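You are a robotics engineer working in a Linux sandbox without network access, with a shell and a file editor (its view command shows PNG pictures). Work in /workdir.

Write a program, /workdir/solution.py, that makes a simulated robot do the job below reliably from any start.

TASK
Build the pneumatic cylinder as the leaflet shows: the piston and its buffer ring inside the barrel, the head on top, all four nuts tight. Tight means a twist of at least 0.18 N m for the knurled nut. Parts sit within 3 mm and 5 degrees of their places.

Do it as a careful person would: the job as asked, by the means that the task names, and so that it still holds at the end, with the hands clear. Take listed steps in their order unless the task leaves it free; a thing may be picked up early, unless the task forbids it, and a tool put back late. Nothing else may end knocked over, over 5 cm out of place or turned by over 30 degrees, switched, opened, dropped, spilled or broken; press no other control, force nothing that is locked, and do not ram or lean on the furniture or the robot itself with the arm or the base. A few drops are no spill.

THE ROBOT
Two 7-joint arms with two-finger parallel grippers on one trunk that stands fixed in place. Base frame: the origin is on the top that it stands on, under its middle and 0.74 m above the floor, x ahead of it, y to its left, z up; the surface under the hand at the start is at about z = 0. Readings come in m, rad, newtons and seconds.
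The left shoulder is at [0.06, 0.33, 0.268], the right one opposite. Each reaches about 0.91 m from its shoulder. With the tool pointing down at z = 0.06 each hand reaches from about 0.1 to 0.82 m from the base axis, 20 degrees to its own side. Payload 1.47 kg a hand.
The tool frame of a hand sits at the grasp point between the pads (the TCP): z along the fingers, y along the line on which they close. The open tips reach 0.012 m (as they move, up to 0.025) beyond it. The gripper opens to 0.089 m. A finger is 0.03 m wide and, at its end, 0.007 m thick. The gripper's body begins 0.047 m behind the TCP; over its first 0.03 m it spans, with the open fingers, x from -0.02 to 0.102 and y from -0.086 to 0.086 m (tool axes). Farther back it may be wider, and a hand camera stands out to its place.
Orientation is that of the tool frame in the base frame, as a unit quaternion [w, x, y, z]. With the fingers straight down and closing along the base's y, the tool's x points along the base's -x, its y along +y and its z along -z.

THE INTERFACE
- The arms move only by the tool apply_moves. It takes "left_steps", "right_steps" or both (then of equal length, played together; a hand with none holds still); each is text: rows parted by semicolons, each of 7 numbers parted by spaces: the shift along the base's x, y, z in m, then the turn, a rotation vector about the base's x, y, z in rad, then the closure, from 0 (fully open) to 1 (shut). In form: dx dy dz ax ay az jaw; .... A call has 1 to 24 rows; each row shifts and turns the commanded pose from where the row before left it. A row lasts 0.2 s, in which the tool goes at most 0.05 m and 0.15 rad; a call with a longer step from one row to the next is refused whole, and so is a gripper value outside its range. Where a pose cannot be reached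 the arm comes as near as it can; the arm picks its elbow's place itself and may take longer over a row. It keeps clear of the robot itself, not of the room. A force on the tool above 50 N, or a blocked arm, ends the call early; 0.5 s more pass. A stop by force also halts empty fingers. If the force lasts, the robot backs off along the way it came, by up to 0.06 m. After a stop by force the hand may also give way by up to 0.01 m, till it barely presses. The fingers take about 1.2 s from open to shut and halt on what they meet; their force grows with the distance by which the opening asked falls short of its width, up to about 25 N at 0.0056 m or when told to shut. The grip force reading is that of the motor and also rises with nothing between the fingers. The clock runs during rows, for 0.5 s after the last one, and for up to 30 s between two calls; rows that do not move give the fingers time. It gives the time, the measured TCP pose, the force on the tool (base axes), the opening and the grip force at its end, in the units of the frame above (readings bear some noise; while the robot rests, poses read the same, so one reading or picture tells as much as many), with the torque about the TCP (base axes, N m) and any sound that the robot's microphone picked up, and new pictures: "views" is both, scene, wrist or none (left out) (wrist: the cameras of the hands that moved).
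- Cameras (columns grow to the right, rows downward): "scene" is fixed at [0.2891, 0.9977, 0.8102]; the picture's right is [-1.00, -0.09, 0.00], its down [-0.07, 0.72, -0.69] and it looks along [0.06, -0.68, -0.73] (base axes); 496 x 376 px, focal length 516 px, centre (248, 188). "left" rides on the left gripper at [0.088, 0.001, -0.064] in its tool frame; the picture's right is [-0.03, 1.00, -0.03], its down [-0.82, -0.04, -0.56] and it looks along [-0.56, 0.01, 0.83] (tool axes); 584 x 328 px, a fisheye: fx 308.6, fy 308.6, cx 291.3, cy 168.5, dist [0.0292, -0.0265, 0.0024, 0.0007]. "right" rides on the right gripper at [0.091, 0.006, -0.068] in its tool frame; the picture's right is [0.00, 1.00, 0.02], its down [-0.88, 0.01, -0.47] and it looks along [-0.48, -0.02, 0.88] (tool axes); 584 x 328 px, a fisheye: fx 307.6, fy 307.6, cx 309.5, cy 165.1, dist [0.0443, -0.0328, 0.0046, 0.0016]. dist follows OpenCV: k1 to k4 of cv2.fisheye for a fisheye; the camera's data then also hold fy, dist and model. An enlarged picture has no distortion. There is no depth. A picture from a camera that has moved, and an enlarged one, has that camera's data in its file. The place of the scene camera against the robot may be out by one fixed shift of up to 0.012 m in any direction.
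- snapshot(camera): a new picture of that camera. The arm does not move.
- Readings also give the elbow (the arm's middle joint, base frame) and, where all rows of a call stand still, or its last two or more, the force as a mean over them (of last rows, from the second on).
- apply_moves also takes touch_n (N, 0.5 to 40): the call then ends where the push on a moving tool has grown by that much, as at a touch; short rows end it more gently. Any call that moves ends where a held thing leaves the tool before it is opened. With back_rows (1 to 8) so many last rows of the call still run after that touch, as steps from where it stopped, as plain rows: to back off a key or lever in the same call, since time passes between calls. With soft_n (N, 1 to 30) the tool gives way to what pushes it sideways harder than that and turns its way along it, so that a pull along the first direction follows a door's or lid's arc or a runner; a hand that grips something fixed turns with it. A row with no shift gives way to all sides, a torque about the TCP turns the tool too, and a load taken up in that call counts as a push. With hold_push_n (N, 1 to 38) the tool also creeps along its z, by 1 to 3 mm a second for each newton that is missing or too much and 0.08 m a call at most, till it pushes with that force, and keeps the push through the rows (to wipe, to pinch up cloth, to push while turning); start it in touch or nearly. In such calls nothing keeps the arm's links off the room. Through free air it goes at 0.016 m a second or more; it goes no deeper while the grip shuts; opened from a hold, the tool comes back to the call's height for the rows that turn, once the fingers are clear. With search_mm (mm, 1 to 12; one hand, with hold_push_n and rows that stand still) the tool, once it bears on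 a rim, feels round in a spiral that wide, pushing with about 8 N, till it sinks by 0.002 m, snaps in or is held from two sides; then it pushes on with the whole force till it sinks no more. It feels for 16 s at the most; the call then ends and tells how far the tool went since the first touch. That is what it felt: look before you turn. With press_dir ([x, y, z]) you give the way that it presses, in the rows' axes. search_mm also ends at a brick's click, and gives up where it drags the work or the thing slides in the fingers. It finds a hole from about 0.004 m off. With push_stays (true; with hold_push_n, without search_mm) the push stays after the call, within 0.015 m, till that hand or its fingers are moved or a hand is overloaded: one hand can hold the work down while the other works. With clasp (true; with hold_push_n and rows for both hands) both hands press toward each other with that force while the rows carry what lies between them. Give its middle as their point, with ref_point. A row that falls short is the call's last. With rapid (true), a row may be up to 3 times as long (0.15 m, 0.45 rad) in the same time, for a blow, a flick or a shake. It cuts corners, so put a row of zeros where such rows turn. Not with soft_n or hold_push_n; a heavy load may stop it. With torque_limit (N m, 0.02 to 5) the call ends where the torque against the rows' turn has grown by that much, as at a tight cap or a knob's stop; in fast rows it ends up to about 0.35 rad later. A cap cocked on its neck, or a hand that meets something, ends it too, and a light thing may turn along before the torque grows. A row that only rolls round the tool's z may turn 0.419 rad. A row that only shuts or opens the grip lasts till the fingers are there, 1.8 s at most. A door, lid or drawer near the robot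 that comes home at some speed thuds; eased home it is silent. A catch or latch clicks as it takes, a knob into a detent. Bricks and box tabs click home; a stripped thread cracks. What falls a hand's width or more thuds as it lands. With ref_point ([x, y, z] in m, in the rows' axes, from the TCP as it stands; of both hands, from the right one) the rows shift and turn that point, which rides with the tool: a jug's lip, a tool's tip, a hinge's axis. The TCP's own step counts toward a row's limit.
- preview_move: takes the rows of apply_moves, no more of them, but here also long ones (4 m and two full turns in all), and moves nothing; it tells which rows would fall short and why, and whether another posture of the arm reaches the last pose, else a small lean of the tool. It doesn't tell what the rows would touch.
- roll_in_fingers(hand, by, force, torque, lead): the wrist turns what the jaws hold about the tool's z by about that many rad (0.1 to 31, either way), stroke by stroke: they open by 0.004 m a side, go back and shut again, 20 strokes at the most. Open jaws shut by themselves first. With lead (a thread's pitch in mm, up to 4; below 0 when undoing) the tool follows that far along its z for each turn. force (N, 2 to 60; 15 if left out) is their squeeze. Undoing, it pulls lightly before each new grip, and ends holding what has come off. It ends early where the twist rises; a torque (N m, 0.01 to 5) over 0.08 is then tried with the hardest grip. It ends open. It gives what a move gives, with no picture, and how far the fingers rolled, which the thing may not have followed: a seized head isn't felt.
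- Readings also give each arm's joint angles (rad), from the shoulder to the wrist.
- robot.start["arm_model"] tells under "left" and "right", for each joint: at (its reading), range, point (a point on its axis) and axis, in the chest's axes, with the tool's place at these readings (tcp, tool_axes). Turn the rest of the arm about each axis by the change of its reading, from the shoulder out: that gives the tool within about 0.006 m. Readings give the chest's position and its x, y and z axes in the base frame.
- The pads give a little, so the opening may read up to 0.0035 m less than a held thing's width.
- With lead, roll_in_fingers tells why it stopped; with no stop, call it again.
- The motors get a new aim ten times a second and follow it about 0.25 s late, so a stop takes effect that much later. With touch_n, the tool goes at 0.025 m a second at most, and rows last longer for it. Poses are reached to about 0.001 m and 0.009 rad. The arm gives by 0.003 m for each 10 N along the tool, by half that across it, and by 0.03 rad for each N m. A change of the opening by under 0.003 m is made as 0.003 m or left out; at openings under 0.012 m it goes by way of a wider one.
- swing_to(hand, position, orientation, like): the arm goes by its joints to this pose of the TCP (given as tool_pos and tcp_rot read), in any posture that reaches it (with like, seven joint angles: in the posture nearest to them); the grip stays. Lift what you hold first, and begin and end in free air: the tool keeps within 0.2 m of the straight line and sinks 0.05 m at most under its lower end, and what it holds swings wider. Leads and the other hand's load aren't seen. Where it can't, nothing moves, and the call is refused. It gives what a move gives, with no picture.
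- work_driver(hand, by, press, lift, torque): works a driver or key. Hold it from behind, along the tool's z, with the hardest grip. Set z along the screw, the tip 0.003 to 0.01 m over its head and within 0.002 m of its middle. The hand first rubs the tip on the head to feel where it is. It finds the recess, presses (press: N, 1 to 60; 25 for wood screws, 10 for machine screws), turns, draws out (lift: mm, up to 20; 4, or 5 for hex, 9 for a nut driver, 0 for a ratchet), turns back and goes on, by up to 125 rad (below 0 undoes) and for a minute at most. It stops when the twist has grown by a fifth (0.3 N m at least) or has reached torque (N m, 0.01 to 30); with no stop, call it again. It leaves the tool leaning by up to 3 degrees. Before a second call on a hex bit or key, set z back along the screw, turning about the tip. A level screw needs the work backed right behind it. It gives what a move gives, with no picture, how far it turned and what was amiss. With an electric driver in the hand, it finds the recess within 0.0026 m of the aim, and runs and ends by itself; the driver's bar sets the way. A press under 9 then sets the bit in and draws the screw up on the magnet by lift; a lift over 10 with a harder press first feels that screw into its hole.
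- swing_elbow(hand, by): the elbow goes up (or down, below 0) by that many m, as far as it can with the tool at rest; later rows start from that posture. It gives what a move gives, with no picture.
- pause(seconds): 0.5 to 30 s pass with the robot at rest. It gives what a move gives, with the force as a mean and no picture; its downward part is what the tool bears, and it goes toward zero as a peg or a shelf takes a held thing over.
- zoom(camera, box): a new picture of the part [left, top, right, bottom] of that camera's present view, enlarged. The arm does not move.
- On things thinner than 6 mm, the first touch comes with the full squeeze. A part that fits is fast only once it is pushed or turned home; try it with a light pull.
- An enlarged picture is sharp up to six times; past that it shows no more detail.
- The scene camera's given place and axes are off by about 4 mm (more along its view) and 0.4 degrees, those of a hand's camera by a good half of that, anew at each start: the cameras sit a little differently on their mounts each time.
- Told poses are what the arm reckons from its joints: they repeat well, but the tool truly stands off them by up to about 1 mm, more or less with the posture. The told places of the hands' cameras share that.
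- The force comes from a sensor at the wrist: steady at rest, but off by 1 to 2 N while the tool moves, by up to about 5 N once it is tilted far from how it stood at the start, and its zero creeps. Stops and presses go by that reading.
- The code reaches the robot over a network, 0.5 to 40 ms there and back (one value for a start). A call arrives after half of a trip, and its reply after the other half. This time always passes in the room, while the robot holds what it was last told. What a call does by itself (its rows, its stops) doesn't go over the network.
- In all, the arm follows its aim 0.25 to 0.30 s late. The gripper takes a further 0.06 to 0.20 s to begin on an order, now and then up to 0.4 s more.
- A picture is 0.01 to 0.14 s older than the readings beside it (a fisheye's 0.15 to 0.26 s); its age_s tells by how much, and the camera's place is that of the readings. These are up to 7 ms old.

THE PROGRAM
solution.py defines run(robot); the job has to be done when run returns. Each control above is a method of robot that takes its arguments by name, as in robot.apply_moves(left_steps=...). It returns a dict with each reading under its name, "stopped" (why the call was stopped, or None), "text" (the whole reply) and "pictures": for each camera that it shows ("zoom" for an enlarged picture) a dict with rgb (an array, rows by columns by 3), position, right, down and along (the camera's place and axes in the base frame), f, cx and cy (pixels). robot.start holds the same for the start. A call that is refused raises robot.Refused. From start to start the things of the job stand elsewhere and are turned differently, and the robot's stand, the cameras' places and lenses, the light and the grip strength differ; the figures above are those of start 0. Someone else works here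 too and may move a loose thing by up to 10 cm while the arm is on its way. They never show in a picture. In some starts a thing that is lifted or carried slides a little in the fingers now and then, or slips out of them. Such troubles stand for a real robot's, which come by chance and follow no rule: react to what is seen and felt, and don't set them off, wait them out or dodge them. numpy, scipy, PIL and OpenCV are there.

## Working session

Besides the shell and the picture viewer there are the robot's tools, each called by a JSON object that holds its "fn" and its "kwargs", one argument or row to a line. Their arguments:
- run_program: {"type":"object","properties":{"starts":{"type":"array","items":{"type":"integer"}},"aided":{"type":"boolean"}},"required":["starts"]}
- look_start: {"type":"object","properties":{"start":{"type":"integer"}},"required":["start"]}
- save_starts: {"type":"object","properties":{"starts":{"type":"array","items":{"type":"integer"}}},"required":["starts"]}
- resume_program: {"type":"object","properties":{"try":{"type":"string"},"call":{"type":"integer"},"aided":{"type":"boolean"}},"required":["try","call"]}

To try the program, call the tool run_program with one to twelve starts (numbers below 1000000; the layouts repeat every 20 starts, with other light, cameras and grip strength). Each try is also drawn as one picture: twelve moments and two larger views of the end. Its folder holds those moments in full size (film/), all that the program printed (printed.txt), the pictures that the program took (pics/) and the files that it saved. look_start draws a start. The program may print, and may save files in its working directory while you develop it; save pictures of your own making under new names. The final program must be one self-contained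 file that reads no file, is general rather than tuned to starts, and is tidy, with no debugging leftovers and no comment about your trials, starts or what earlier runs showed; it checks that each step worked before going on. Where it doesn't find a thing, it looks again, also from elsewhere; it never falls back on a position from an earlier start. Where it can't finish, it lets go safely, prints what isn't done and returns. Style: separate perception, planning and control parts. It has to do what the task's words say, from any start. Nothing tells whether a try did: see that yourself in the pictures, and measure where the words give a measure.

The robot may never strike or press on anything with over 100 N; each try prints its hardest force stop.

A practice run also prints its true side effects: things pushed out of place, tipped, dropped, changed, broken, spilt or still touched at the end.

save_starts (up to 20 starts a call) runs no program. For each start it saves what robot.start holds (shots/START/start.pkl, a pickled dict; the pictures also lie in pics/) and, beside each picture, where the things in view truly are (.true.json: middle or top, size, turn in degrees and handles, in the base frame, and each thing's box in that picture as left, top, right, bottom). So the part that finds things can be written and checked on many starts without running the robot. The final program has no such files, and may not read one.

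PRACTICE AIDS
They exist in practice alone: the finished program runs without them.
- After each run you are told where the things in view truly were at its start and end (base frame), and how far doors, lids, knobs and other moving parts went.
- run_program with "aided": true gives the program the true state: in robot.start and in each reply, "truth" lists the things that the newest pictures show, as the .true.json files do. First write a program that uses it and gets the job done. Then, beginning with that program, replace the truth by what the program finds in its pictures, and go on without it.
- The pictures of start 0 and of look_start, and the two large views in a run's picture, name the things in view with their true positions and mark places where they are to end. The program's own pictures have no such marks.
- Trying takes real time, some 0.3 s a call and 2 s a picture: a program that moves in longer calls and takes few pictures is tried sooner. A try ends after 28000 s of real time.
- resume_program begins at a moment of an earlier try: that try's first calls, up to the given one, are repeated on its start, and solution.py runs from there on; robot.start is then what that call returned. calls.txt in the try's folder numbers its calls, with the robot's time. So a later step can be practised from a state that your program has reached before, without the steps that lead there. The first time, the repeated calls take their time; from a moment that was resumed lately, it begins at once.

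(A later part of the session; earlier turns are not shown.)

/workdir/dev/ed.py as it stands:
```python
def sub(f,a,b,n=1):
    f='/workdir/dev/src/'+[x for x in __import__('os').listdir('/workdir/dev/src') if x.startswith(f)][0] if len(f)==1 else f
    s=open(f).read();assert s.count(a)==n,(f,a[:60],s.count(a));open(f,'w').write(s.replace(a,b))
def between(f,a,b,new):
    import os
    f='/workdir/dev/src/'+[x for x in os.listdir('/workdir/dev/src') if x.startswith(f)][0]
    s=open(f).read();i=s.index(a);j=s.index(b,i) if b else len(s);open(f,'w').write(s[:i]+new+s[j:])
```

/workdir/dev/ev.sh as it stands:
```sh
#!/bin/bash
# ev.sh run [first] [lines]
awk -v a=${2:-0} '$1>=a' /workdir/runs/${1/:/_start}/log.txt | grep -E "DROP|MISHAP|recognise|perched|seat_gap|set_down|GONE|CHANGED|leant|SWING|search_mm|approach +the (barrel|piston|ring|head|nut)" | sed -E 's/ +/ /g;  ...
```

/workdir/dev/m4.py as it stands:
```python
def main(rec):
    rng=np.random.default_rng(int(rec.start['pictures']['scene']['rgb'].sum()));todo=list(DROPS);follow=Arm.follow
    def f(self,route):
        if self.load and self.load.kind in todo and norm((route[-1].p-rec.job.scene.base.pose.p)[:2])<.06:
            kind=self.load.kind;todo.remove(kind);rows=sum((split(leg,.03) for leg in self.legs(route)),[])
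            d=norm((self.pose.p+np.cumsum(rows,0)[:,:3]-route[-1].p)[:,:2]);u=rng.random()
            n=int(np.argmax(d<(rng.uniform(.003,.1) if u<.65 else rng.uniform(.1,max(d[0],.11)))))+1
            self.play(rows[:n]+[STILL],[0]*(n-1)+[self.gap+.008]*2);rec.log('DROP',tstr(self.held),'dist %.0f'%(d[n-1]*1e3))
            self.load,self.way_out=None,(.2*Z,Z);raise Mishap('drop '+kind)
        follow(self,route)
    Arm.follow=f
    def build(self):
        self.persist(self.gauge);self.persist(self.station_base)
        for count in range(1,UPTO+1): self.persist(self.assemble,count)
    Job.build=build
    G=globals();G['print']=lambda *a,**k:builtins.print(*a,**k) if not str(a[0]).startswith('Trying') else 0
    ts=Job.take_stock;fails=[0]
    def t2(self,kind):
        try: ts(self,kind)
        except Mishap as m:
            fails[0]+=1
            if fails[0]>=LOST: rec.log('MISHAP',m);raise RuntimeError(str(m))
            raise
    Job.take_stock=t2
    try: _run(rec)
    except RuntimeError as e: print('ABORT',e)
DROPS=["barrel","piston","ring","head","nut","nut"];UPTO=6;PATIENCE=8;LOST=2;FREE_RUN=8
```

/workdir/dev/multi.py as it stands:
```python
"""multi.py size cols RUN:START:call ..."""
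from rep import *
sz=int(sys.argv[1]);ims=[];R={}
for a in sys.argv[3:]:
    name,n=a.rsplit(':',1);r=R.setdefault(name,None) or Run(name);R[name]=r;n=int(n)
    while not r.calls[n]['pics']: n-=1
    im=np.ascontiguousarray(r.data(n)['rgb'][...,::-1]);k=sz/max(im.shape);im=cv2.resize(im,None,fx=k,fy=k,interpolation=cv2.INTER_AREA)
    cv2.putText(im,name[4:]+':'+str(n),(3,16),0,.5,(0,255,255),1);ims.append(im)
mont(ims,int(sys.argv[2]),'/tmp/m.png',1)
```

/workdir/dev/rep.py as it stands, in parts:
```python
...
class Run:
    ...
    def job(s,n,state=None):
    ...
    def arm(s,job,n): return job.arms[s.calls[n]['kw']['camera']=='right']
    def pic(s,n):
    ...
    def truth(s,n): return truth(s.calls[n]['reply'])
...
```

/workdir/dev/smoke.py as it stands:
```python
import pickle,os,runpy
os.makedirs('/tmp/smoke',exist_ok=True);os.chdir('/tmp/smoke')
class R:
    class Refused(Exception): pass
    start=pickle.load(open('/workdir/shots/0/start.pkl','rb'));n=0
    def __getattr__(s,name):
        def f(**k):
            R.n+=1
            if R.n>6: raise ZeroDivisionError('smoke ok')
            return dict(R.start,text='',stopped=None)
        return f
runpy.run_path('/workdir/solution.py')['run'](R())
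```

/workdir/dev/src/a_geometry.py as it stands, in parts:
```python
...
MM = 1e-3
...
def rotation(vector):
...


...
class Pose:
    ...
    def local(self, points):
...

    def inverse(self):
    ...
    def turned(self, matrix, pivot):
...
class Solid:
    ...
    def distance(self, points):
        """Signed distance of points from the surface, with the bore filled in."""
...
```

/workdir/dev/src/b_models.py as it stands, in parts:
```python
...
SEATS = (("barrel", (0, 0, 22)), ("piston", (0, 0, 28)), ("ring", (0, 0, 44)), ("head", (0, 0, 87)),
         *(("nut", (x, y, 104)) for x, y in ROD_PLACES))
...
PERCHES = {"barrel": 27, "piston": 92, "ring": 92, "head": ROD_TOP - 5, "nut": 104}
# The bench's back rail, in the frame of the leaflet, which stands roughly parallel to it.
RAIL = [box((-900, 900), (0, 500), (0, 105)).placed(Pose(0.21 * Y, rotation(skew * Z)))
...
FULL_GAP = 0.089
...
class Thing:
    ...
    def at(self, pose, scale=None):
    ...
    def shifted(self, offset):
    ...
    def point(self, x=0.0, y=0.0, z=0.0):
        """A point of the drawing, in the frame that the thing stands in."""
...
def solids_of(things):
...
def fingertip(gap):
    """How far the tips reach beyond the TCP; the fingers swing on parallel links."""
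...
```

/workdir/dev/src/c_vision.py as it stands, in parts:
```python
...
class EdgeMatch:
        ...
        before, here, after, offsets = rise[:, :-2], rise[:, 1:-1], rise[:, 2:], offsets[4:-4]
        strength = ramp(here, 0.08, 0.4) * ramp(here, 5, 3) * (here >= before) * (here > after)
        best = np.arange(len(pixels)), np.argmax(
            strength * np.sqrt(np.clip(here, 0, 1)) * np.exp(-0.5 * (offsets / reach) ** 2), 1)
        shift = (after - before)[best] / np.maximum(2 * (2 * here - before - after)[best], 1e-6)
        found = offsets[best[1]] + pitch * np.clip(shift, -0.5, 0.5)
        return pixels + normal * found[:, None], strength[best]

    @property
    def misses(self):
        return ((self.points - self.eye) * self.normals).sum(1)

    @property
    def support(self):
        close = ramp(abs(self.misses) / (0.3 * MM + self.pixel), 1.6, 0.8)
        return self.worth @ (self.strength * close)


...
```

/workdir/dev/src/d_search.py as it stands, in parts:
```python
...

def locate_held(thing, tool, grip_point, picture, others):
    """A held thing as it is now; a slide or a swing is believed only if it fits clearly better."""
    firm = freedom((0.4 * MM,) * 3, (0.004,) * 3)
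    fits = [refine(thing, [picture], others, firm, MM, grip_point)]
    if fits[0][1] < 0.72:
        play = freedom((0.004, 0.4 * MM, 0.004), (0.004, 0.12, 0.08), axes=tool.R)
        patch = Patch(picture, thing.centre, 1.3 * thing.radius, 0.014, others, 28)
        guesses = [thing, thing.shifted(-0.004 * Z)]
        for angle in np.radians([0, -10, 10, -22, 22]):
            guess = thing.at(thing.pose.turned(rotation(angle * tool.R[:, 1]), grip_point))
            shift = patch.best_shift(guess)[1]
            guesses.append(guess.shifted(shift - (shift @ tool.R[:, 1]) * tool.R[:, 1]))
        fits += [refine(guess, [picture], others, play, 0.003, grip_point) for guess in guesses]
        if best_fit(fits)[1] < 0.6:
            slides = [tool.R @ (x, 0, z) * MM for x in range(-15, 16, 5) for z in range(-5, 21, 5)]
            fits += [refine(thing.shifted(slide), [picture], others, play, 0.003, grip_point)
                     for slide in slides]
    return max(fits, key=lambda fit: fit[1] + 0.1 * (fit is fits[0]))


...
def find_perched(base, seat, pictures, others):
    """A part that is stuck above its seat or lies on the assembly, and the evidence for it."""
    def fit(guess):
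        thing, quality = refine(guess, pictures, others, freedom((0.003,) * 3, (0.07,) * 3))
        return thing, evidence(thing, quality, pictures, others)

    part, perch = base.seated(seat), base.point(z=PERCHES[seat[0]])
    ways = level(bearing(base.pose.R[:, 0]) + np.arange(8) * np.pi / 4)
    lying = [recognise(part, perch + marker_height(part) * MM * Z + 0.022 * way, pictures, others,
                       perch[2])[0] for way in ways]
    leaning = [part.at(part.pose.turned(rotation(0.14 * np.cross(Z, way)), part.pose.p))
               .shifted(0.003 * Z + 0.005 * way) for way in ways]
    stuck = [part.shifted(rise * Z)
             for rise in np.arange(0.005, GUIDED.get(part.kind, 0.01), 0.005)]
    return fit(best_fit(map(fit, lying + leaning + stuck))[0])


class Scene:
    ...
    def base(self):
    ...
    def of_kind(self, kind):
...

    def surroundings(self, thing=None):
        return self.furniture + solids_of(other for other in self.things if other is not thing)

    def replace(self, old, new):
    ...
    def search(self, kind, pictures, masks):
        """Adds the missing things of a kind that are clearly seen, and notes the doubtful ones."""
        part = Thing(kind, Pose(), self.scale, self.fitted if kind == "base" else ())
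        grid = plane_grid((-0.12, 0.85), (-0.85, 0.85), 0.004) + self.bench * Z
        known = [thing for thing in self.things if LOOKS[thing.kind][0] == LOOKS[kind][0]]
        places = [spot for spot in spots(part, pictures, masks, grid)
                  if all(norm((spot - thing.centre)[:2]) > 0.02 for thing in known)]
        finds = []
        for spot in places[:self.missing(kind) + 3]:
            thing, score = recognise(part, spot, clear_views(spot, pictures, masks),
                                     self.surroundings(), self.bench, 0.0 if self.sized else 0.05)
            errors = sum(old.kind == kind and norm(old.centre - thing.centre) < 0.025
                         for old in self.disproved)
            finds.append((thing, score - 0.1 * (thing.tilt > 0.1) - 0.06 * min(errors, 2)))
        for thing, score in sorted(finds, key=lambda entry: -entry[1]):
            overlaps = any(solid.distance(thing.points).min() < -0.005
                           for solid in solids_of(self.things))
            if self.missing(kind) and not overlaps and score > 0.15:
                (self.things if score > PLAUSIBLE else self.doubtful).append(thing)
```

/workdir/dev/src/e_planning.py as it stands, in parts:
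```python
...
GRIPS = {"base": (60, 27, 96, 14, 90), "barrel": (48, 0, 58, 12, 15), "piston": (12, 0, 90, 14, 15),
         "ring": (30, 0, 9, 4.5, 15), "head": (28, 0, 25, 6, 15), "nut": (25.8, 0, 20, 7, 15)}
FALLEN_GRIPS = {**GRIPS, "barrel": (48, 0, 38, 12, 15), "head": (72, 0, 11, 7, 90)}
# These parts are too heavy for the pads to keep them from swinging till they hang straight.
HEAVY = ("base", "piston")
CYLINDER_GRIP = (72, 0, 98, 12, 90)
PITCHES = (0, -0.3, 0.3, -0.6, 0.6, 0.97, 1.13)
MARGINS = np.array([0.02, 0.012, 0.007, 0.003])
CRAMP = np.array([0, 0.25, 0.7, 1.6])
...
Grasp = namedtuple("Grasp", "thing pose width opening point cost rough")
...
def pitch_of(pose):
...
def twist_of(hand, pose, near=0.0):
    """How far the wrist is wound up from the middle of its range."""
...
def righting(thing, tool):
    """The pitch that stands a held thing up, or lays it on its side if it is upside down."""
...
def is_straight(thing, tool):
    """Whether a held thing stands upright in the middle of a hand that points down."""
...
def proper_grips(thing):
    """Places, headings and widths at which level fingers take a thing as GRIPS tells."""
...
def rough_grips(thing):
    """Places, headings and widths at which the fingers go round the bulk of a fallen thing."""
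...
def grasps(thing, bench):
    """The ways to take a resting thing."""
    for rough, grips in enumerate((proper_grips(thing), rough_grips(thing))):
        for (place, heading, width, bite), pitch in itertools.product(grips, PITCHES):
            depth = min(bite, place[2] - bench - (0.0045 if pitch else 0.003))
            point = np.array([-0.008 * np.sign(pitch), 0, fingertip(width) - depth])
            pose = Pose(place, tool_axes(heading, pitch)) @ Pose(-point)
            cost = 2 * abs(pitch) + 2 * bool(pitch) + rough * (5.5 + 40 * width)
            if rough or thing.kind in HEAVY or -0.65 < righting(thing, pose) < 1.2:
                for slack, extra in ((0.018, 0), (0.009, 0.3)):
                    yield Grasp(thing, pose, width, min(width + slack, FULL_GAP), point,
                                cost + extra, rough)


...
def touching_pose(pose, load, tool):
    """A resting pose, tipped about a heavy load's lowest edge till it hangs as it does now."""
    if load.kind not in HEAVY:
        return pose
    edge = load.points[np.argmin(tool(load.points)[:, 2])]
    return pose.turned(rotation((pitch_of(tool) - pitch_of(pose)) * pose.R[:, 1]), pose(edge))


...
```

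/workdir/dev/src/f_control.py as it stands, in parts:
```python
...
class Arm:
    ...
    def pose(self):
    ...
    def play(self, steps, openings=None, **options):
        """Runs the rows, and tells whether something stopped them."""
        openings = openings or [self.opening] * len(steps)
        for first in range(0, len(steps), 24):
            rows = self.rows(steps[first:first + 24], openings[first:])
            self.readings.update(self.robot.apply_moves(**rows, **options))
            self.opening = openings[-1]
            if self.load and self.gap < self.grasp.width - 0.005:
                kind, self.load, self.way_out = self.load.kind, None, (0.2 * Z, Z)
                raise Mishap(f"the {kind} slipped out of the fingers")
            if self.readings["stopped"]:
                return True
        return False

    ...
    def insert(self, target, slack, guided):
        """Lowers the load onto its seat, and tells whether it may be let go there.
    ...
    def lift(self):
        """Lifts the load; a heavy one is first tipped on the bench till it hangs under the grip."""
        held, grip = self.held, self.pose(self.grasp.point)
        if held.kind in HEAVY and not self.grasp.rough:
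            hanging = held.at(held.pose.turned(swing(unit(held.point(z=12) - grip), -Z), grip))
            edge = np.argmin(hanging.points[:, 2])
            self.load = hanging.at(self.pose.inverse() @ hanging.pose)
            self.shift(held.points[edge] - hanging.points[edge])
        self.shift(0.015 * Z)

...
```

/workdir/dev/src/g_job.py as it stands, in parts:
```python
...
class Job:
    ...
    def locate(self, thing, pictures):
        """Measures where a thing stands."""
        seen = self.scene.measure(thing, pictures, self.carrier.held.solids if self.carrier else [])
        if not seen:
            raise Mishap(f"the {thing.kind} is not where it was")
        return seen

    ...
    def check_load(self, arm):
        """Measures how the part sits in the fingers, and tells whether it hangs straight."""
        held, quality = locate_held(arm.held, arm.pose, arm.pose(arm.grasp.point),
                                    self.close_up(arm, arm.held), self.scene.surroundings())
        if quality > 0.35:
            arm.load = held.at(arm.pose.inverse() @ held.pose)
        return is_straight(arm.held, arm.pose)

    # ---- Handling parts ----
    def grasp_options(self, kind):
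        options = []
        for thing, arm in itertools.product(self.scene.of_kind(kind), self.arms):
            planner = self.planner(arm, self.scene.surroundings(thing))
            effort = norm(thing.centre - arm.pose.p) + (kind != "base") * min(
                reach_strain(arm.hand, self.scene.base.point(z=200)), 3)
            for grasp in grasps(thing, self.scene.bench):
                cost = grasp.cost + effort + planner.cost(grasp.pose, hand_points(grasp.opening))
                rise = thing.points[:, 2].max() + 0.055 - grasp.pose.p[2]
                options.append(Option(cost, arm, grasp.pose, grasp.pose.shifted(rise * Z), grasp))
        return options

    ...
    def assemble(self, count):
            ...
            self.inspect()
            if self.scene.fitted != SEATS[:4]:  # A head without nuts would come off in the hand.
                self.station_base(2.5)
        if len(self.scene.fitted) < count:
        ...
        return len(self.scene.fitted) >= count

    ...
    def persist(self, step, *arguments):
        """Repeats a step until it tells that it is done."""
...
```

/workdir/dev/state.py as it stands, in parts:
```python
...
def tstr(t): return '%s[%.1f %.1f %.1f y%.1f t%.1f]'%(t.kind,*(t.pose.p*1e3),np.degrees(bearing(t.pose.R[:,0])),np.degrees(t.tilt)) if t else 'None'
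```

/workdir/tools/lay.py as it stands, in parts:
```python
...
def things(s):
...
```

View /tmp/m.png

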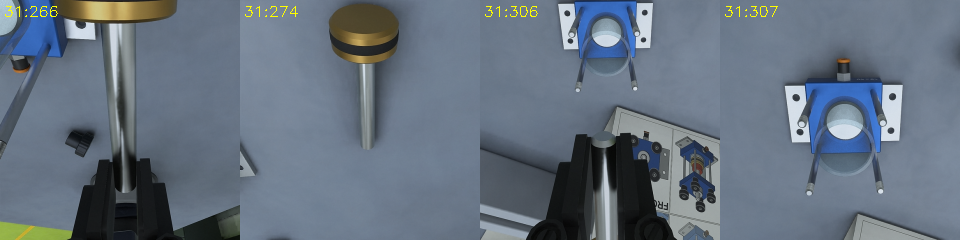

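```bash
cd /workdir/dev; export OMP_NUM_THREADS=1; cp -r src src_037; cat > /tmp/e.py <<'E'
import sys;sys.path.insert(0,'/workdir/dev')
from ed import *
sub('e','''FALLEN_GRIPS = {**GRIPS, "barrel": (48, 0, 38, 12, 15), "head": (72, 0, 11, 7, 90)}
# These parts are too heavy for the pads to keep them from swinging till they hang straight.
HEAVY = ("base", "piston")
''','''# A fallen part is taken near its centre of mass, so that it doesn't swing in the fingers.
FALLEN_GRIPS = {**GRIPS, "barrel": (48, 0, 38, 12, 15), "piston": (12, 0, 48, 8, 15),
                "head": (72, 0, 11, 7, 90)}
''')
sub('e','''    for rough, grips in enumerate((proper_grips(thing), rough_grips(thing))):''','''    for proper, grips in ((True, proper_grips(thing)), (False, rough_grips(thing))):''')
sub('e','''            cost = 2 * abs(pitch) + 2 * bool(pitch) + rough * (5.5 + 40 * width)
            if rough or thing.kind in HEAVY or -0.65 < righting(thing, pose) < 1.2:
                for slack, extra in ((0.018, 0), (0.009, 0.3)):
                    yield Grasp(thing, pose, width, min(width + slack, FULL_GAP), point,
                                cost + extra, rough)
''','''            rough = not (proper and -0.65 < righting(thing, pose) < 1.2)
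            cost = 2 * abs(pitch) + 2 * bool(pitch) + rough * (5.5 + 40 * width)
            for slack, extra in ((0.018, 0), (0.009, 0.3)):
                yield Grasp(thing, pose, width, min(width + slack, FULL_GAP), point,
                            cost + extra, rough)
''')
sub('e','''    """A resting pose, tipped about a heavy load's lowest edge till it hangs as it does now."""
    if load.kind not in HEAVY:
''','''    """A resting pose; the heavy base is tipped about its lowest edge, as it hangs in the hand."""
    if load.kind != "base":
''')
sub('f','''        """Lifts the load; a heavy one is first tipped on the bench till it hangs under the grip."""
        held, grip = self.held, self.pose(self.grasp.point)
        if held.kind in HEAVY and not self.grasp.rough:
''','''        """Lifts the load; the heavy base is first tipped till it hangs under the grip."""
        held, grip = self.held, self.pose(self.grasp.point)
        if held.kind == "base":
''')
sub('g','''        """Measures how the part sits in the fingers, and tells whether it hangs straight."""''',
'''        """Measures how the part sits in the fingers; tells whether it is seen to hang straight."""''')
sub('g','''        if quality > 0.35:
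            arm.load = held.at(arm.pose.inverse() @ held.pose)
        return is_straight(arm.held, arm.pose)
''','''        if quality < 0.35:
            return False
        arm.load = held.at(arm.pose.inverse() @ held.pose)
        return is_straight(arm.held, arm.pose)
''')
sub('g','''            if self.scene.fitted != SEATS[:4]:  # A head without nuts would come off in the hand.
''','''            if self.scene.base_is_portable:
''')
sub('d','''    def surroundings(self, thing=None):''','''    @property
    def base_is_portable(self):
        """Not with a stray part on it, nor by a head that no nut holds yet."""
        return self.fitted != SEATS[:4] and all(
            thing.points[:, 2].min() < self.bench + 0.008 for thing in self.things)

    def surroundings(self, thing=None):''')
sub('d','''            overlaps = any(solid.distance(thing.points).min() < -0.005
                           for solid in solids_of(self.things))
''','''            overlaps = kind != "base" and any(solid.distance(thing.points).min() < -0.005
                                              for solid in solids_of(self.things))
''')
E
python /tmp/e.py; grep -n HEAVY src/*.py *.py; cat > /tmp/t.py <<'E'
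import sys;sys.path.insert(0,'/workdir/dev')
from rep import *
for name,n in (('038:25',86),('038:25',126),('038:25',170),('038:26',84),('038:26',172)):
    r=Run(name);S=r.job(n).scene;t=r.truth(n)['barrel'][0]
    print(S.base.pose.local(np.array(t['centre']))/S.scale*1e3,t['tilt'])
E
python /tmp/t.py
```

```text
final_037.py:1033:HEAVY = ("base", "piston")
final_037.py:1146:            if rough or thing.kind in HEAVY or -0.65 < righting(thing, pose) < 1.2:
final_037.py:1221:    if load.kind not in HEAVY:
final_037.py:1526:        if held.kind in HEAVY and not self.grasp.rough:
[ 35.695 -32.417  55.578] 10
[ 36.825 -31.444  55.092] 10
[ 31.591 -37.677  55.016] 10
[-29.062  31.947  54.981] 19
[-29.356  31.751  54.783] 19
```

```bash
cd /workdir/dev; export OMP_NUM_THREADS=1; cat > /tmp/e.py <<'E'
import sys;sys.path.insert(0,'/workdir/dev')
from ed import *
sub('d','''    leaning = [part.at(part.pose.turned(rotation(0.14 * np.cross(Z, way)), part.pose.p))
               .shifted(0.003 * Z + 0.005 * way) for way in ways]
''','''    leaning = [part.at(part.pose.turned(rotation(lean * np.cross(Z, way)), part.pose.p))
               .shifted((out * way + up * Z) * MM * part.scale)
               for way, (out, up, lean) in itertools.product(ways, LEANS)]
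''')
sub('b','''# The bench's back rail''','''# How a part leans on the rim of its seat or round a tie rod: how far out, how far up, and its tilt.
LEANS = (5, 3, 0.14), (42, -1, 0.17), (32, 0, 0.33)
# The bench's back rail''')
E
python /tmp/e.py; cat > /tmp/t.py <<'E'
import sys;sys.path.insert(0,'/workdir/dev')
from rep import *
for name,n in (('038:25',86),('038:25',126),('038:26',84),('038:26',172),('035:21',56),('038:20',107),('035:25',179)):
    r=Run(name);job=r.job(n);S=job.scene;t=r.truth(n).get('barrel',[{}])[0]
    P=[r.pic(k) for k in sorted(r.calls) if k<=n and k>n-14 and r.calls[k]['name']=='zoom'][-3:]
    S.things=[x for x in S.things if x.kind!='barrel']
    th,s=find_perched(S.base,SEATS[0],P,S.surroundings());print(name,tstr(th),th.centre,t.get('centre'),'%.2f'%s,end=' ')
    if s>.5: S.things.append(th);print(S.base_is_portable,[(round(float(o.cost),1),o.purpose.rough) for o in sorted(job.grasp_options('barrel'),key=lambda o:o.cost)[:2]],end='')
    print()
for name,n in (('038:27',150),('038:31',251),('038:31',290),('038:31',365)):
    r=Run(name);job=r.job(n+1);print(name,[tstr(t) for t in job.scene.of_kind('piston')],[(round(float(o.cost),1),o.purpose.rough,round(float(pitch_of(o.pose)),1)) for o in sorted(job.grasp_options('piston'),key=lambda o:o.cost)[:3]])
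E
python /tmp/t.py
```

```text
038:25 barrel[342.7 -93.5 14.2 y130.5 t9.7] [ 0.343 -0.087  0.051] [0.343, -0.088, 0.051] 0.73 False [(0.2, False), (0.2, False)]
038:25 barrel[291.2 111.8 14.3 y-104.3 t9.5] [0.286 0.108 0.051] [0.287, 0.108, 0.051] 0.75 False [(0.2, False), (0.2, False)]
038:26 barrel[289.4 146.7 17.6 y156.1 t18.8] [0.293 0.135 0.053] [0.293, 0.135, 0.053] 0.72 False [(4.0, False), (4.0, False)]
038:26 barrel[289.4 146.5 17.7 y156.1 t18.9] [0.293 0.135 0.053] [0.293, 0.135, 0.053] 0.76 False [(2.2, False), (2.4, False)]
035:21 barrel[187.3 93.9 25.1 y125.0 t8.3] [0.183 0.091 0.06 ] [0.18, 0.088, 0.06] 0.52 False [(1.7, False), (1.7, False)]
038:20 barrel[266.2 -121.4 29.3 y-0.1 t3.7] [ 0.264 -0.123  0.062] [0.271, -0.311, 0.022] 0.30 
035:25 barrel[333.1 -138.3 16.8 y96.2 t10.3] [ 0.33  -0.144  0.054] [0.339, 0.101, 0.03] 0.25 
038:27 ['piston[288.5 -31.7 18.6 y109.9 t97.2]'] [(3.7, False, -0.6), (3.8, False, -0.6), (4.2, False, -0.6)]
038:31 ['piston[214.4 -45.4 18.1 y-10.6 t95.9]'] [(6.4, True, 0.0), (6.5, True, 0.0), (6.7, True, 0.0)]
038:31 ['piston[355.3 -180.2 20.2 y-20.6 t98.4]'] [(3.5, False, -0.6), (3.8, False, -0.6), (4.2, False, -0.6)]
038:31 ['piston[412.2 -22.0 18.5 y156.6 t97.5]'] [(12.0, True, 0.6), (12.3, True, 0.6), (12.3, True, -0.3)]
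```

```bash
cd /workdir/dev; export OMP_NUM_THREADS=1; python - <<'E'
import numpy as np
from PIL import Image
S=[int(np.array(Image.open('/workdir/runs/038_start%d/pics/000_scene.png'%s).convert('RGB')).sum()) for s in (25,26)]
s=open('m4.py').read().replace("todo=list(DROPS);","todo=list(DROPS)[int(rec.start['pictures']['scene']['rgb'].sum()) not in %r:];"%S)
s=s.replace("if not str(a[0]).startswith('Trying') else 0","if not str(a[0]).startswith(('Trying','The cyl')) else 0").replace("self.persist(self.assemble,count)\n","self.persist(self.assemble,count)\n        builtins.print('TEST SEQUENCE DONE')\n")
open('m6.py','w').write(s)
E
python build.py dev m6.py; python smoke.py 2>&1 | tail -2; timeout 560 python mock.py 0 4 0.5 2>&1 | tail -5 | cut -c1-220
```

```text
2241 lines
ZeroDivisionError: smoke ok

0 ok 81s put:base0 drop:piston0 put:base1 drop:nut90 drop:nut70 put:base6 nut4.1 drop:nut90 nut3.8 put:nut nut6.7R put:nut nut2.7 put:nut base0.1 [0.36 0.18]
1 ok 65s drop:ring90 put:base2 ring6.3R drop:ring90 ring5.9 drop:ring90 ring3.4 drop:ring90 ring6.3R put:ring ring3.5 put:ring nut3.5 put:nut base0.0 [ 0.18 -0.06]
2 ok 62s put:base0 drop:barrel90 barrel3.5 drop:barrel0 drop:piston99 piston7.5R drop:piston99 piston3.5 put:piston base0.0 [0.42 0.14]
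3 ok 77s put:base0 drop:barrel90 barrel6.2 drop:barrel90 barrel6.3 drop:barrel90 barrel4.1 put:barrel drop:barrel90 put:base0 barrel8.0R put:barrel barrel3.3 put:barrel base0.2 [ 0.26 -0.16]
```

{"fn": "run_program", "kwargs": {
  "starts": [25,26,27,31,35,29,33,38],
  "aided": true
}}

```text
start 25: the program ran to its end; ended at 1653 s after 964 calls; force stops 0; side effects: ac nut0 on the floor; picture: runs/039_start25/film.png
truly, at the start (base frame, m): cylinder base middle [0.19, 0.15, 0.052], turned 41.0 degrees; cylinder barrel middle [0.329, 0.16, 0.03], turned -110.0 degrees; piston middle [0.202, 0.01, 0.048], turned -5.0 degrees; buffer ring middle [0.327, -0.018, 0.0], turned 180.0 degrees; cylinder head middle [0.342, 0.352, 0.009], turned -168.0 degrees; knurled nut middle [0.273, -0.043, 0.006], turned -146.0 degrees; knurled nut middle [0.284, -0.269, 0.006], turned -95.0 degrees; knurled nut middle [0.459, -0.17, 0.006], turned 159.0 degrees; knurled nut middle [0.432, -0.035, 0.006], turned -61.0 degrees; cylinder leaflet middle [0.591, 0.004, 0.117], turned -90.0 degrees
truly, at the end (base frame, m): cylinder base middle [0.291, -0.038, 0.052], turned 124.0 degrees; cylinder barrel middle [0.283, -0.044, 0.054], turned -122.0 degrees; piston middle [0.283, -0.044, 0.078], turned 117.0 degrees; buffer ring middle [0.284, -0.044, 0.047], turned -97.0 degrees; cylinder head middle [0.283, -0.044, 0.102], turned 34.0 degrees; knurled nut middle [0.341, 0.079, 0.006], turned 15.0 degrees; knurled nut middle [0.278, -0.011, 0.121], turned -104.0 degrees; knurled nut middle [0.344, -0.022, 0.004], turned -24.0 degrees
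Not finished, as no hand can reach the base.
Parts not fitted: nut, nut, nut, nut. The nuts are not proved tight.

start 26: the program ran to its end; ended at 816 s after 498 calls; force stops 0; side effects: none; picture: runs/039_start26/film.png
truly, at the start (base frame, m): cylinder base middle [0.192, 0.199, 0.054], turned 135.0 degrees; cylinder barrel middle [0.287, 0.03, 0.032], turned -177.0 degrees; piston middle [0.17, 0.043, 0.05], turned 109.0 degrees; buffer ring middle [0.365, 0.35, 0.001], turned 66.0 degrees; cylinder head middle [0.417, 0.232, 0.011], turned 95.0 degrees; knurled nut middle [0.035, -0.08, 0.007], turned -30.0 degrees; knurled nut middle [0.198, -0.18, 0.007], turned 87.0 degrees; knurled nut middle [0.192, 0.095, 0.007], turned 100.0 degrees; knurled nut middle [0.093, -0.039, 0.007], turned 57.0 degrees; cylinder leaflet middle [0.494, -0.046, 0.134], turned -135.0 degrees
truly, at the end (base frame, m): cylinder base middle [0.25, 0.013, 0.054], turned 62.0 degrees; cylinder barrel middle [0.241, 0.018, 0.055], turned -157.0 degrees; piston middle [0.241, 0.018, 0.08], turned -16.0 degrees; buffer ring middle [0.242, 0.018, 0.049], turned 73.0 degrees; cylinder head middle [0.241, 0.018, 0.105], turned 62.0 degrees; knurled nut middle [0.035, -0.08, 0.007], turned -30.0 degrees; knurled nut middle [0.218, 0.163, 0.006], turned -7.0 degrees; knurled nut middle [0.229, 0.057, 0.124], turned -138.0 degrees; knurled nut middle [0.202, 0.006, 0.124], turned 74.0 degrees
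TEST SEQUENCE DONE

start 27: the program ran to its end; ended at 696 s after 446 calls; force stops 0; side effects: ac nut2 was dropped, not set down; picture: runs/039_start27/film.png
truly, at the start (base frame, m): cylinder base middle [0.432, -0.165, 0.055], turned 88.0 degrees; cylinder barrel middle [0.112, 0.084, 0.034], turned 33.0 degrees; piston middle [0.342, -0.095, 0.052], turned 123.0 degrees; buffer ring middle [0.141, -0.205, 0.006], turned 151.0 degrees; cylinder head middle [0.21, -0.059, 0.014], turned 140.0 degrees; knurled nut middle [0.301, -0.39, 0.011], turned 168.0 degrees; knurled nut middle [0.279, -0.318, 0.011], turned -29.0 degrees; knurled nut middle [0.422, -0.368, 0.011], turned -79.0 degrees; knurled nut middle [0.356, -0.265, 0.011], turned -40.0 degrees; cylinder leaflet middle [0.599, -0.021, 0.122], turned -42.0 degrees
truly, at the end (base frame, m): cylinder base middle [0.288, 0.117, 0.055], turned 70.0 degrees; cylinder barrel middle [0.279, 0.121, 0.057], turned 42.0 degrees; piston middle [0.28, 0.121, 0.08], turned 137.0 degrees; buffer ring middle [0.28, 0.121, 0.051], turned -30.0 degrees; cylinder head middle [0.28, 0.12, 0.103], turned -20.0 degrees; knurled nut middle [0.263, 0.156, 0.121], turned 15.0 degrees; knurled nut middle [0.244, 0.104, 0.121], turned 153.0 degrees; knurled nut middle [0.155, 0.154, 0.011], turned 14.0 degrees; knurled nut middle [0.334, -0.137, 0.01], turned -1.0 degrees
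TEST SEQUENCE DONE

start 31: the program ran to its end; ended at 920 s after 545 calls; force stops 0; side effects: none; picture: runs/039_start31/film.png
truly, at the start (base frame, m): cylinder base middle [0.343, 0.133, 0.055], turned -140.0 degrees; cylinder barrel middle [0.404, 0.606, 0.034], turned -165.0 degrees; piston middle [0.057, 0.138, 0.052], turned -36.0 degrees; buffer ring middle [0.504, 0.299, 0.006], turned -139.0 degrees; cylinder head middle [0.252, 0.401, 0.014], turned -170.0 degrees; knurled nut middle [0.195, 0.277, 0.011], turned -145.0 degrees; knurled nut middle [0.273, 0.158, 0.011], turned 66.0 degrees; knurled nut middle [0.174, 0.016, 0.011], turned -164.0 degrees; knurled nut middle [0.261, 0.238, 0.011], turned 34.0 degrees; cylinder leaflet middle [0.623, 0.105, 0.124], turned -127.0 degrees
truly, at the end (base frame, m): cylinder base middle [0.409, 0.162, 0.055], turned 95.0 degrees; cylinder barrel middle [0.399, 0.162, 0.057], turned 65.0 degrees; piston middle [0.399, 0.162, 0.08], turned 0.0 degrees; buffer ring middle [0.399, 0.163, 0.051], turned 107.0 degrees; cylinder head middle [0.399, 0.162, 0.103], turned -175.0 degrees; knurled nut middle [0.425, 0.191, 0.123], turned -57.0 degrees; knurled nut middle [0.158, 0.11, 0.011], turned 178.0 degrees; knurled nut middle [0.43, 0.136, 0.123], turned -90.0 degrees; knurled nut middle [0.301, 0.199, 0.011], turned 18.0 degrees
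TEST SEQUENCE DONE

start 35: the program ran to its end; ended at 564 s after 349 calls; force stops 0; side effects: none; picture: runs/039_start35/film.png
truly, at the start (base frame, m): cylinder base middle [0.371, 0.474, 0.052], turned 22.0 degrees; cylinder barrel middle [0.318, 0.091, 0.03], turned 158.0 degrees; piston middle [0.12, -0.136, 0.048], turned -21.0 degrees; buffer ring middle [0.493, 0.322, -0.001], turned 125.0 degrees; cylinder head middle [0.393, 0.26, 0.009], turned -121.0 degrees; knurled nut middle [0.195, 0.07, 0.005], turned -142.0 degrees; knurled nut middle [0.381, 0.117, 0.005], turned -66.0 degrees; knurled nut middle [0.308, 0.231, 0.005], turned 132.0 degrees; knurled nut middle [0.206, 0.145, 0.005], turned 163.0 degrees; cylinder leaflet middle [0.529, -0.038, 0.134], turned -136.0 degrees
truly, at the end (base frame, m): 
TEST SEQUENCE DONE

start 29: the program ran to its end; ended at 801 s after 513 calls; force stops 0; side effects: none; picture: runs/039_start29/film.png
truly, at the start (base frame, m): cylinder base middle [0.214, 0.039, 0.05], turned 84.0 degrees; cylinder barrel middle [0.275, -0.426, 0.028], turned -6.0 degrees; piston middle [0.188, -0.056, 0.046], turned -153.0 degrees; buffer ring middle [0.318, 0.036, -0.001], turned -157.0 degrees; cylinder head middle [0.271, 0.284, 0.008], turned 40.0 degrees; knurled nut middle [0.322, -0.147, 0.004], turned 167.0 degrees; knurled nut middle [0.228, -0.222, 0.004], turned 141.0 degrees; knurled nut middle [0.262, -0.173, 0.004], turned 4.0 degrees; knurled nut middle [0.289, -0.106, 0.004], turned -2.0 degrees; cylinder leaflet middle [0.513, 0.023, 0.115], turned -87.0 degrees
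truly, at the end (base frame, m): 
TEST SEQUENCE DONE

start 33: the program ran to its end; ended at 342 s after 221 calls; force stops 0; side effects: none; picture: runs/039_start33/film.png
truly, at the start (base frame, m): cylinder base middle [0.357, -0.109, 0.055], turned 114.0 degrees; cylinder barrel middle [0.136, 0.117, 0.033], turned 56.0 degrees; piston middle [0.482, -0.274, 0.052], turned -145.0 degrees; buffer ring middle [0.368, -0.004, 0.004], turned 134.0 degrees; cylinder head middle [0.187, 0.004, 0.013], turned 70.0 degrees; knurled nut middle [0.291, -0.317, 0.01], turned 130.0 degrees; knurled nut middle [0.39, -0.197, 0.01], turned 129.0 degrees; knurled nut middle [0.57, -0.306, 0.01], turned -23.0 degrees; knurled nut middle [0.367, -0.328, 0.01], turned -175.0 degrees; cylinder leaflet middle [0.58, 0.004, 0.12], turned -47.0 degrees
truly, at the end (base frame, m): cylinder base middle [0.29, -0.136, 0.055], turned 114.0 degrees; cylinder barrel middle [0.282, -0.14, 0.057], turned 95.0 degrees; piston middle [0.282, -0.141, 0.081], turned -146.0 degrees; buffer ring middle [0.438, 0.001, 0.004], turned 163.0 degrees; cylinder head middle [0.187, 0.004, 0.013], turned 70.0 degrees; knurled nut middle [0.291, -0.317, 0.01], turned 130.0 degrees; knurled nut middle [0.39, -0.197, 0.01], turned 129.0 degrees; knurled nut middle [0.57, -0.306, 0.01], turned -23.0 degrees; knurled nut middle [0.367, -0.328, 0.01], turned -175.0 degrees
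Not finished, as no hand can reach the ring.
Parts not fitted: ring, head, nut, nut, nut, nut. The nuts are not proved tight.

start 38: the program ran to its end; ended at 561 s after 350 calls; force stops 0; side effects: ac buffer on the floor; picture: runs/039_start38/film.png
truly, at the start (base frame, m): cylinder base middle [0.299, 0.281, 0.057], turned -130.0 degrees; cylinder barrel middle [0.392, 0.474, 0.036], turned 159.0 degrees; piston middle [0.184, 0.239, 0.053], turned -4.0 degrees; buffer ring middle [0.251, 0.415, 0.007], turned 83.0 degrees; cylinder head middle [0.475, 0.311, 0.016], turned -32.0 degrees; knurled nut middle [0.373, 0.169, 0.013], turned -100.0 degrees; knurled nut middle [0.287, 0.123, 0.013], turned 138.0 degrees; knurled nut middle [0.25, 0.197, 0.013], turned -117.0 degrees; cylinder leaflet middle [0.53, 0.105, 0.141], turned -128.0 degrees
truly, at the end (base frame, m): cylinder base middle [0.174, 0.087, 0.057], turned -132.0 degrees; cylinder barrel middle [0.181, 0.08, 0.058], turned 177.0 degrees; piston middle [0.181, 0.079, 0.082], turned -16.0 degrees; cylinder head middle [0.475, 0.311, 0.016], turned -32.0 degrees; knurled nut middle [0.373, 0.169, 0.013], turned -100.0 degrees; knurled nut middle [0.046, 0.215, 0.013], turned -82.0 degrees; knurled nut middle [0.287, 0.123, 0.013], turned 138.0 degrees; knurled nut middle [0.25, 0.197, 0.013], turned -117.0 degrees
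ABORT the ring is nowhere to be seen
```

```bash
cd /workdir/dev; export OMP_NUM_THREADS=1; ./ev.sh 039:25 0 200 | grep -v -E "SWING|seat_gap|set_down| rec " | awk 'f||/DROP nut/{f=1;print}' | cut -c1-80 | head -24; ./ev.sh 039:33 0 200 | grep -v -E "SWING|seat_gap|set_down" | awk 'f||/DROP ring/{f=1;print}' | cut -c1-80 | head -5; cat > /tmp/t.py <<'E'
import sys;sys.path.insert(0,'/workdir/dev')
from rep import *
r=Run('039:33');job=r.job(215);S=job.scene;ring=S.of_kind('ring')[0]
print(tstr(ring),tstr(S.leaflet),S.leaflet.pose.local(ring.centre),S.scale)
E
python /tmp/t.py; python multi.py 300 3 039:25:930 039:33:215
```

```text
861 1508 DROP nut[320 -36 152 y99 t0.2] dist 77
861 1508 MISHAP drop nut
877 1531 approach the nut: left cost 0.67 pitch 0.00
886 1545 DROP nut[242 -34 154 y-161 t0.1] dist 0
886 1545 MISHAP drop nut
900 1564 find_perched nut[274 -13 133 y178 t158.9] 0.81
904 1582 approach the nut: left cost 1.07 pitch 0.00
912 1589 MISHAP no hand can reach the base
915 1590 MISHAP no hand can reach the base
917 1590 MISHAP no hand can reach the base
940 1628 approach the nut: left cost 0.24 pitch 0.00
942 1628 recheck GONE nut[283 -268 -7 y0 t0.0]
946 1634 MISHAP no hand can reach the base
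949 1636 MISHAP no hand can reach the base
951 1636 MISHAP no hand can reach the base
136 225 DROP ring[312 -93 156 y25 t0.2] dist 53
136 225 MISHAP drop ring
140 227 rec ring[439 1 -3 y-0 t0.0] 0.85
150 243 MISHAP no hand can reach the ring
161 257 MISHAP no hand can reach the ring
ring[439.7 1.1 -3.6 y-0.0 t0.0] leaflet[515.5 -56.8 -1.6 y-46.8 t0.0] [-0.094 -0.016  0.005] 1.0577826774776813
```

View /tmp/m.png

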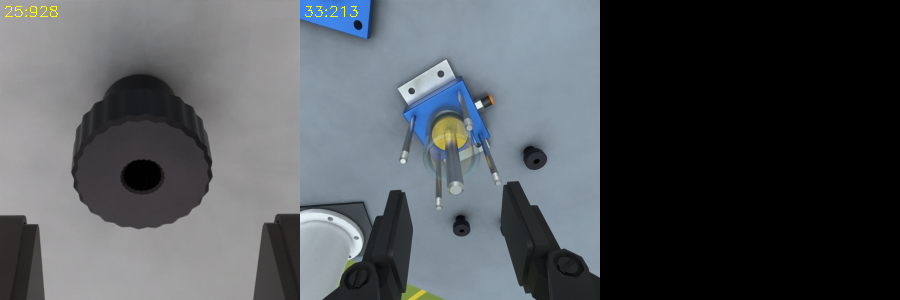

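```bash
cd /workdir/dev; export OMP_NUM_THREADS=1; cat > /tmp/e.py <<'E'
import sys;sys.path.insert(0,'/workdir/dev')
from ed import *
sub('e','''PITCHES = (0, -0.3, 0.3, -0.6, 0.6, 0.97, 1.13)
''','''# How the hand may stand to a grip: its pitch, and how far off the pads' middle the grip lies.
STANCES = [(pitch, -0.008 * np.sign(pitch)) for pitch in (0, -0.3, 0.3, -0.6, 0.6, 0.97, 1.13)]
STANCES += [(0, 0.01), (0, -0.01)]
''')
sub('e','''        for (place, heading, width, bite), pitch in itertools.product(grips, PITCHES):''','''        for (place, heading, width, bite), (pitch, aside) in itertools.product(grips, STANCES):''')
sub('e','''np.array([-0.008 * np.sign(pitch), 0, fingertip(width) - depth])''','''np.array([aside, 0, fingertip(width) - depth])''')
sub('e','''2 * abs(pitch) + 2 * bool(pitch) + rough''','''2 * abs(pitch) + 2 * (aside / 0.008) ** 2 + rough''')
sub('d','''    @property
    def base_is_portable(self):
        """Not with a stray part on it, nor by a head that no nut holds yet."""
        return self.fitted != SEATS[:4] and all(
            thing.points[:, 2].min() < self.bench + 0.008 for thing in self.things)
''','''    @property
    def strays(self):
        """The loose parts that lie on the assembly."""
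        return [thing for thing in self.things if thing.points[:, 2].min() > self.bench + 0.008]

    @property
    def base_is_portable(self):
        """Not with a stray part on it, nor by a head that no nut holds yet."""
        return not self.strays and self.fitted != SEATS[:4]

    def next_up(self, kind):
        """The parts of a kind that may be taken next; a stray one is in the way of the others."""
        return [thing for thing in self.strays if thing.kind == kind] or self.of_kind(kind)
''')
sub('g','''itertools.product(self.scene.of_kind(kind), self.arms)''','''itertools.product(self.scene.next_up(kind), self.arms)''')
E
python /tmp/e.py; cat > /tmp/t.py <<'E'
import sys;sys.path.insert(0,'/workdir/dev')
from rep import *
for name,n,kind in (('039:33',215,'ring'),('039:25',903,'nut'),('038:31',366,'piston'),('038:31',460,'piston'),('038:35',200,'piston')):
    r=Run(name);job=r.job(n);t0=time.time();O=sorted(job.grasp_options(kind),key=lambda o:o.cost)
    print(name,[tstr(t) for t in job.scene.next_up(kind)],len(O),'%.1fs'%(time.time()-t0),[(round(float(o.cost),1),o.arm.hand[0],o.purpose.rough,round(float(pitch_of(o.pose)),1),float(o.purpose.point[0]),round(float(twist_of(o.arm.hand,o.pose)),1)) for o in O[:2]])
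E
python /tmp/t.py; for s in 25 26 27 29 31 35; do echo -n "$s: "; grep MISHAP /workdir/runs/039_start$s/log.txt | awk '$1<860' | sed -E 's/ +/ /g; s/^ ?([0-9]+) [0-9]+ MISHAP (the )?/\1 /; s/is not where it was/moved/; s/out of the fingers//' | cut -c1-34 | tr '\n' ';'; echo; done
```

```text
039:33 ['ring[439.7 1.1 -3.6 y-0.0 t0.0]'] 864 0.8s [(5.4, 'l', False, 0.0, -0.01, -1.6), (5.7, 'l', False, 0.0, -0.01, -1.6)]
039:25 ['nut[274.0 -13.2 133.2 y178.1 t158.9]'] 1008 0.9s [(7.6, 'l', True, 0.0, -0.0, -0.8), (7.6, 'l', True, 0.0, -0.0, -0.5)]
038:31 ['piston[412.2 -22.0 18.5 y156.6 t97.5]'] 720 0.7s [(12.0, 'r', True, 0.6, -0.008, -0.1), (12.3, 'r', True, 0.6, -0.008, -0.1)]
038:31 ['piston[436.3 -20.7 18.4 y124.3 t96.3]'] 720 0.7s [(inf, 'l', True, 0.0, -0.0, 2.9), (inf, 'l', True, 0.0, -0.0, 2.9)]
038:35 ['piston[349.7 -288.4 16.5 y-90.7 t100.1]'] 720 0.7s [(inf, 'l', True, 0.0, -0.0, -0.5), (inf, 'l', True, 0.0, -0.0, -0.5)]
25: 54 base slipped ;101 drop barrel;177 drop piston;534 drop ring;735 ring slipped ;809 drop head;
26: 72 drop barrel;117 drop piston;183 drop ring;201 ring moved;244 drop head;296 drop nut;326 drop nut;364 nut did not catch the thread;421 nut moved;
27: 88 drop piston;153 drop ring;221 drop head;254 head moved;345 drop nut;374 drop nut;
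29: 66 barrel moved;98 barrel slipped ;166 drop piston;286 drop ring;332 drop head;371 head moved;417 drop nut;443 drop nut;
31: 89 drop piston;152 piston moved;267 drop ring;330 fingers missed the head;360 drop head;430 drop nut;457 drop nut;
35: 90 drop piston;143 drop ring;189 drop head;234 drop nut;261 drop nut;
```

```bash
cd /workdir/dev; awk '$1>=177 && $1<=810' /workdir/runs/039_start25/log.txt | grep -E "approach +the (piston|ring|base)|locate_held|> survey|> station|MISHAP|confirm +(piston|ring)" | sed -E 's/ +/ /g; s/\.[0-9] ([-0-9yt])/ \1/g; s/moved.*score//; s/locate_held/held/; s/approach the//' | cut -c1-72 | head -48
```

```text
177 299 MISHAP drop piston
191 318 > station_base 2.5
191 318 > survey
228 391 > survey
262 454 > survey
296 516 > survey
336 592  base: right cost 0.54 pitch 0.00
345 602 held base slid [ 6 -0 0.6] turn [ 0 1 -0.2] q 0.76
353 620 > survey
387 681 > survey
429 768  piston: right cost 0.58 pitch 0.00
432 768 confirm piston[278 -79 -6 y0 t0.0]  0.68
438 781  base: right cost 0.14 pitch 0.00
439 781 held piston slid [-0 0 -0. ] turn [-0. -0 -0. ] q 0.68
447 794 > survey
481 855 > survey
524 944  ring: right cost 0.66 pitch 0.00
527 944 confirm ring[324 -17 -7 y0 t0.0]  0.93
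534 955 MISHAP drop ring
547 969 > station_base 2.5
547 969 > survey
582 1034 > survey
620 1105 > survey
658 1180 > survey
704 1271  base: right cost 0.70 pitch 0.00
714 1283 held base slid [-0 0 0.3] turn [-0 0 -0. ] q 0.42
726 1314  ring: right cost 0.25 pitch 0.00
729 1314 confirm ring[297 18 -7 y-0 t0.0]  0.94
735 1323 MISHAP the ring slipped out of the fingers
749 1340 > station_base 2.5
752 1347  base: right cost 0.13 pitch 0.00
763 1358 held base slid [8. 0 1.1] turn [0 6 0. ] q 0.49
775 1388  ring: right cost 0.22 pitch 0.00
778 1388 confirm ring[268 106 -7 y0 t0.0]  0.95
784 1399  base: right cost 0.03 pitch -0.00
785 1399 held ring slid [-0 0 -0.1] turn [ 0. -0 -0. ] q 0.77
809 1436 MISHAP drop head
```

```bash
cd /workdir/dev; export OMP_NUM_THREADS=1; awk 'length>100 {print FILENAME":"FNR": "length}' src/*.py; python build.py final; python smoke.py 2>&1 | tail -1; diff final_037.py ../solution.py | grep '^>' | cut -c1-104; timeout 400 python mock.py 4 7 0.4 2>&1 | tail -3 | cut -c1-160
```

```text
2138 lines
unused: {'run'}
ZeroDivisionError: smoke ok
> # How a part leans on the rim of its seat or round a tie rod: how far out, how far up, and its tilt.
> LEANS = (5, 3, 0.14), (42, -1, 0.17), (32, 0, 0.33)
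>     leaning = [part.at(part.pose.turned(rotation(lean * np.cross(Z, way)), part.pose.p))
>                .shifted((out * way + up * Z) * MM * part.scale)
>                for way, (out, up, lean) in itertools.product(ways, LEANS)]
>     @property
>     def strays(self):
>         """The loose parts that lie on the assembly."""
>         return [thing for thing in self.things if thing.points[:, 2].min() > self.bench + 0.008]
> 
>     @property
>     def base_is_portable(self):
>         """Not with a stray part on it, nor by a head that no nut holds yet."""
>         return not self.strays and self.fitted != SEATS[:4]
> 
>     def next_up(self, kind):
>         """The parts of a kind that may be taken next; a stray one is in the way of the others."""
>         return [thing for thing in self.strays if thing.kind == kind] or self.of_kind(kind)
> 
>             overlaps = kind != "base" and any(solid.distance(thing.points).min() < -0.005
>                                               for solid in solids_of(self.things))
> # A fallen part is taken near its centre of mass, so that it doesn't swing in the fingers.
> FALLEN_GRIPS = {**GRIPS, "barrel": (48, 0, 38, 12, 15), "piston": (12, 0, 48, 8, 15),
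>                 "head": (72, 0, 11, 7, 90)}
> # How the hand may stand to a grip: its pitch, and how far off the pads' middle the grip lies.
> STANCES = [(pitch, -0.008 * np.sign(pitch)) for pitch in (0, -0.3, 0.3, -0.6, 0.6, 0.97, 1.13)]
> STANCES += [(0, 0.01), (0, -0.01)]
>     for proper, grips in ((True, proper_grips(thing)), (False, rough_grips(thing))):
>         for (place, heading, width, bite), (pitch, aside) in itertools.product(grips, STANCES):
>             point = np.array([aside, 0, fingertip(width) - depth])
>             rough = not (proper and -0.65 < righting(thing, pose) < 1.2)
>             cost = 2 * abs(pitch) + 2 * (aside / 0.008) ** 2 + rough * (5.5 + 40 * width)
>             for slack, extra in ((0.018, 0), (0.009, 0.3)):
>                 yield Grasp(thing, pose, width, min(width + slack, FULL_GAP), point,
>                             cost + extra, rough)
>     """A resting pose; the heavy base is tipped about its lowest edge, as it hangs in the hand."""
>     if load.kind != "base":
>         """Lifts the load; the heavy base is first tipped till it hangs under the grip."""
>         if held.kind == "base":
>         """Measures how the part sits in the fingers; tells whether it is seen to hang straight."""
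>         if quality < 0.35:
>             return False
>         arm.load = held.at(arm.pose.inverse() @ held.pose)
>         for thing, arm in itertools.product(self.scene.next_up(kind), self.arms):
>             if self.scene.base_is_portable:
4 ok 66s put:base0 drop:head90 head3.4 put:head drop:nut90 nut3.5 put:nut base0.0 [0.22 0.  ]
5 ok 86s put:base0 drop:head180 put:base3 head3.6 drop:head180 head3.8 put:head head3.3 put:head drop:head147 put:head head3.5 drop:head147 put:head head3.3 put
6 ok 100s put:base0 drop:piston99 put:base1 piston3.4 put:piston SWING drop:head147 put:base3 put:head head3.3 drop:head180 head3.5 drop:head180 head3.5 put:hea
```

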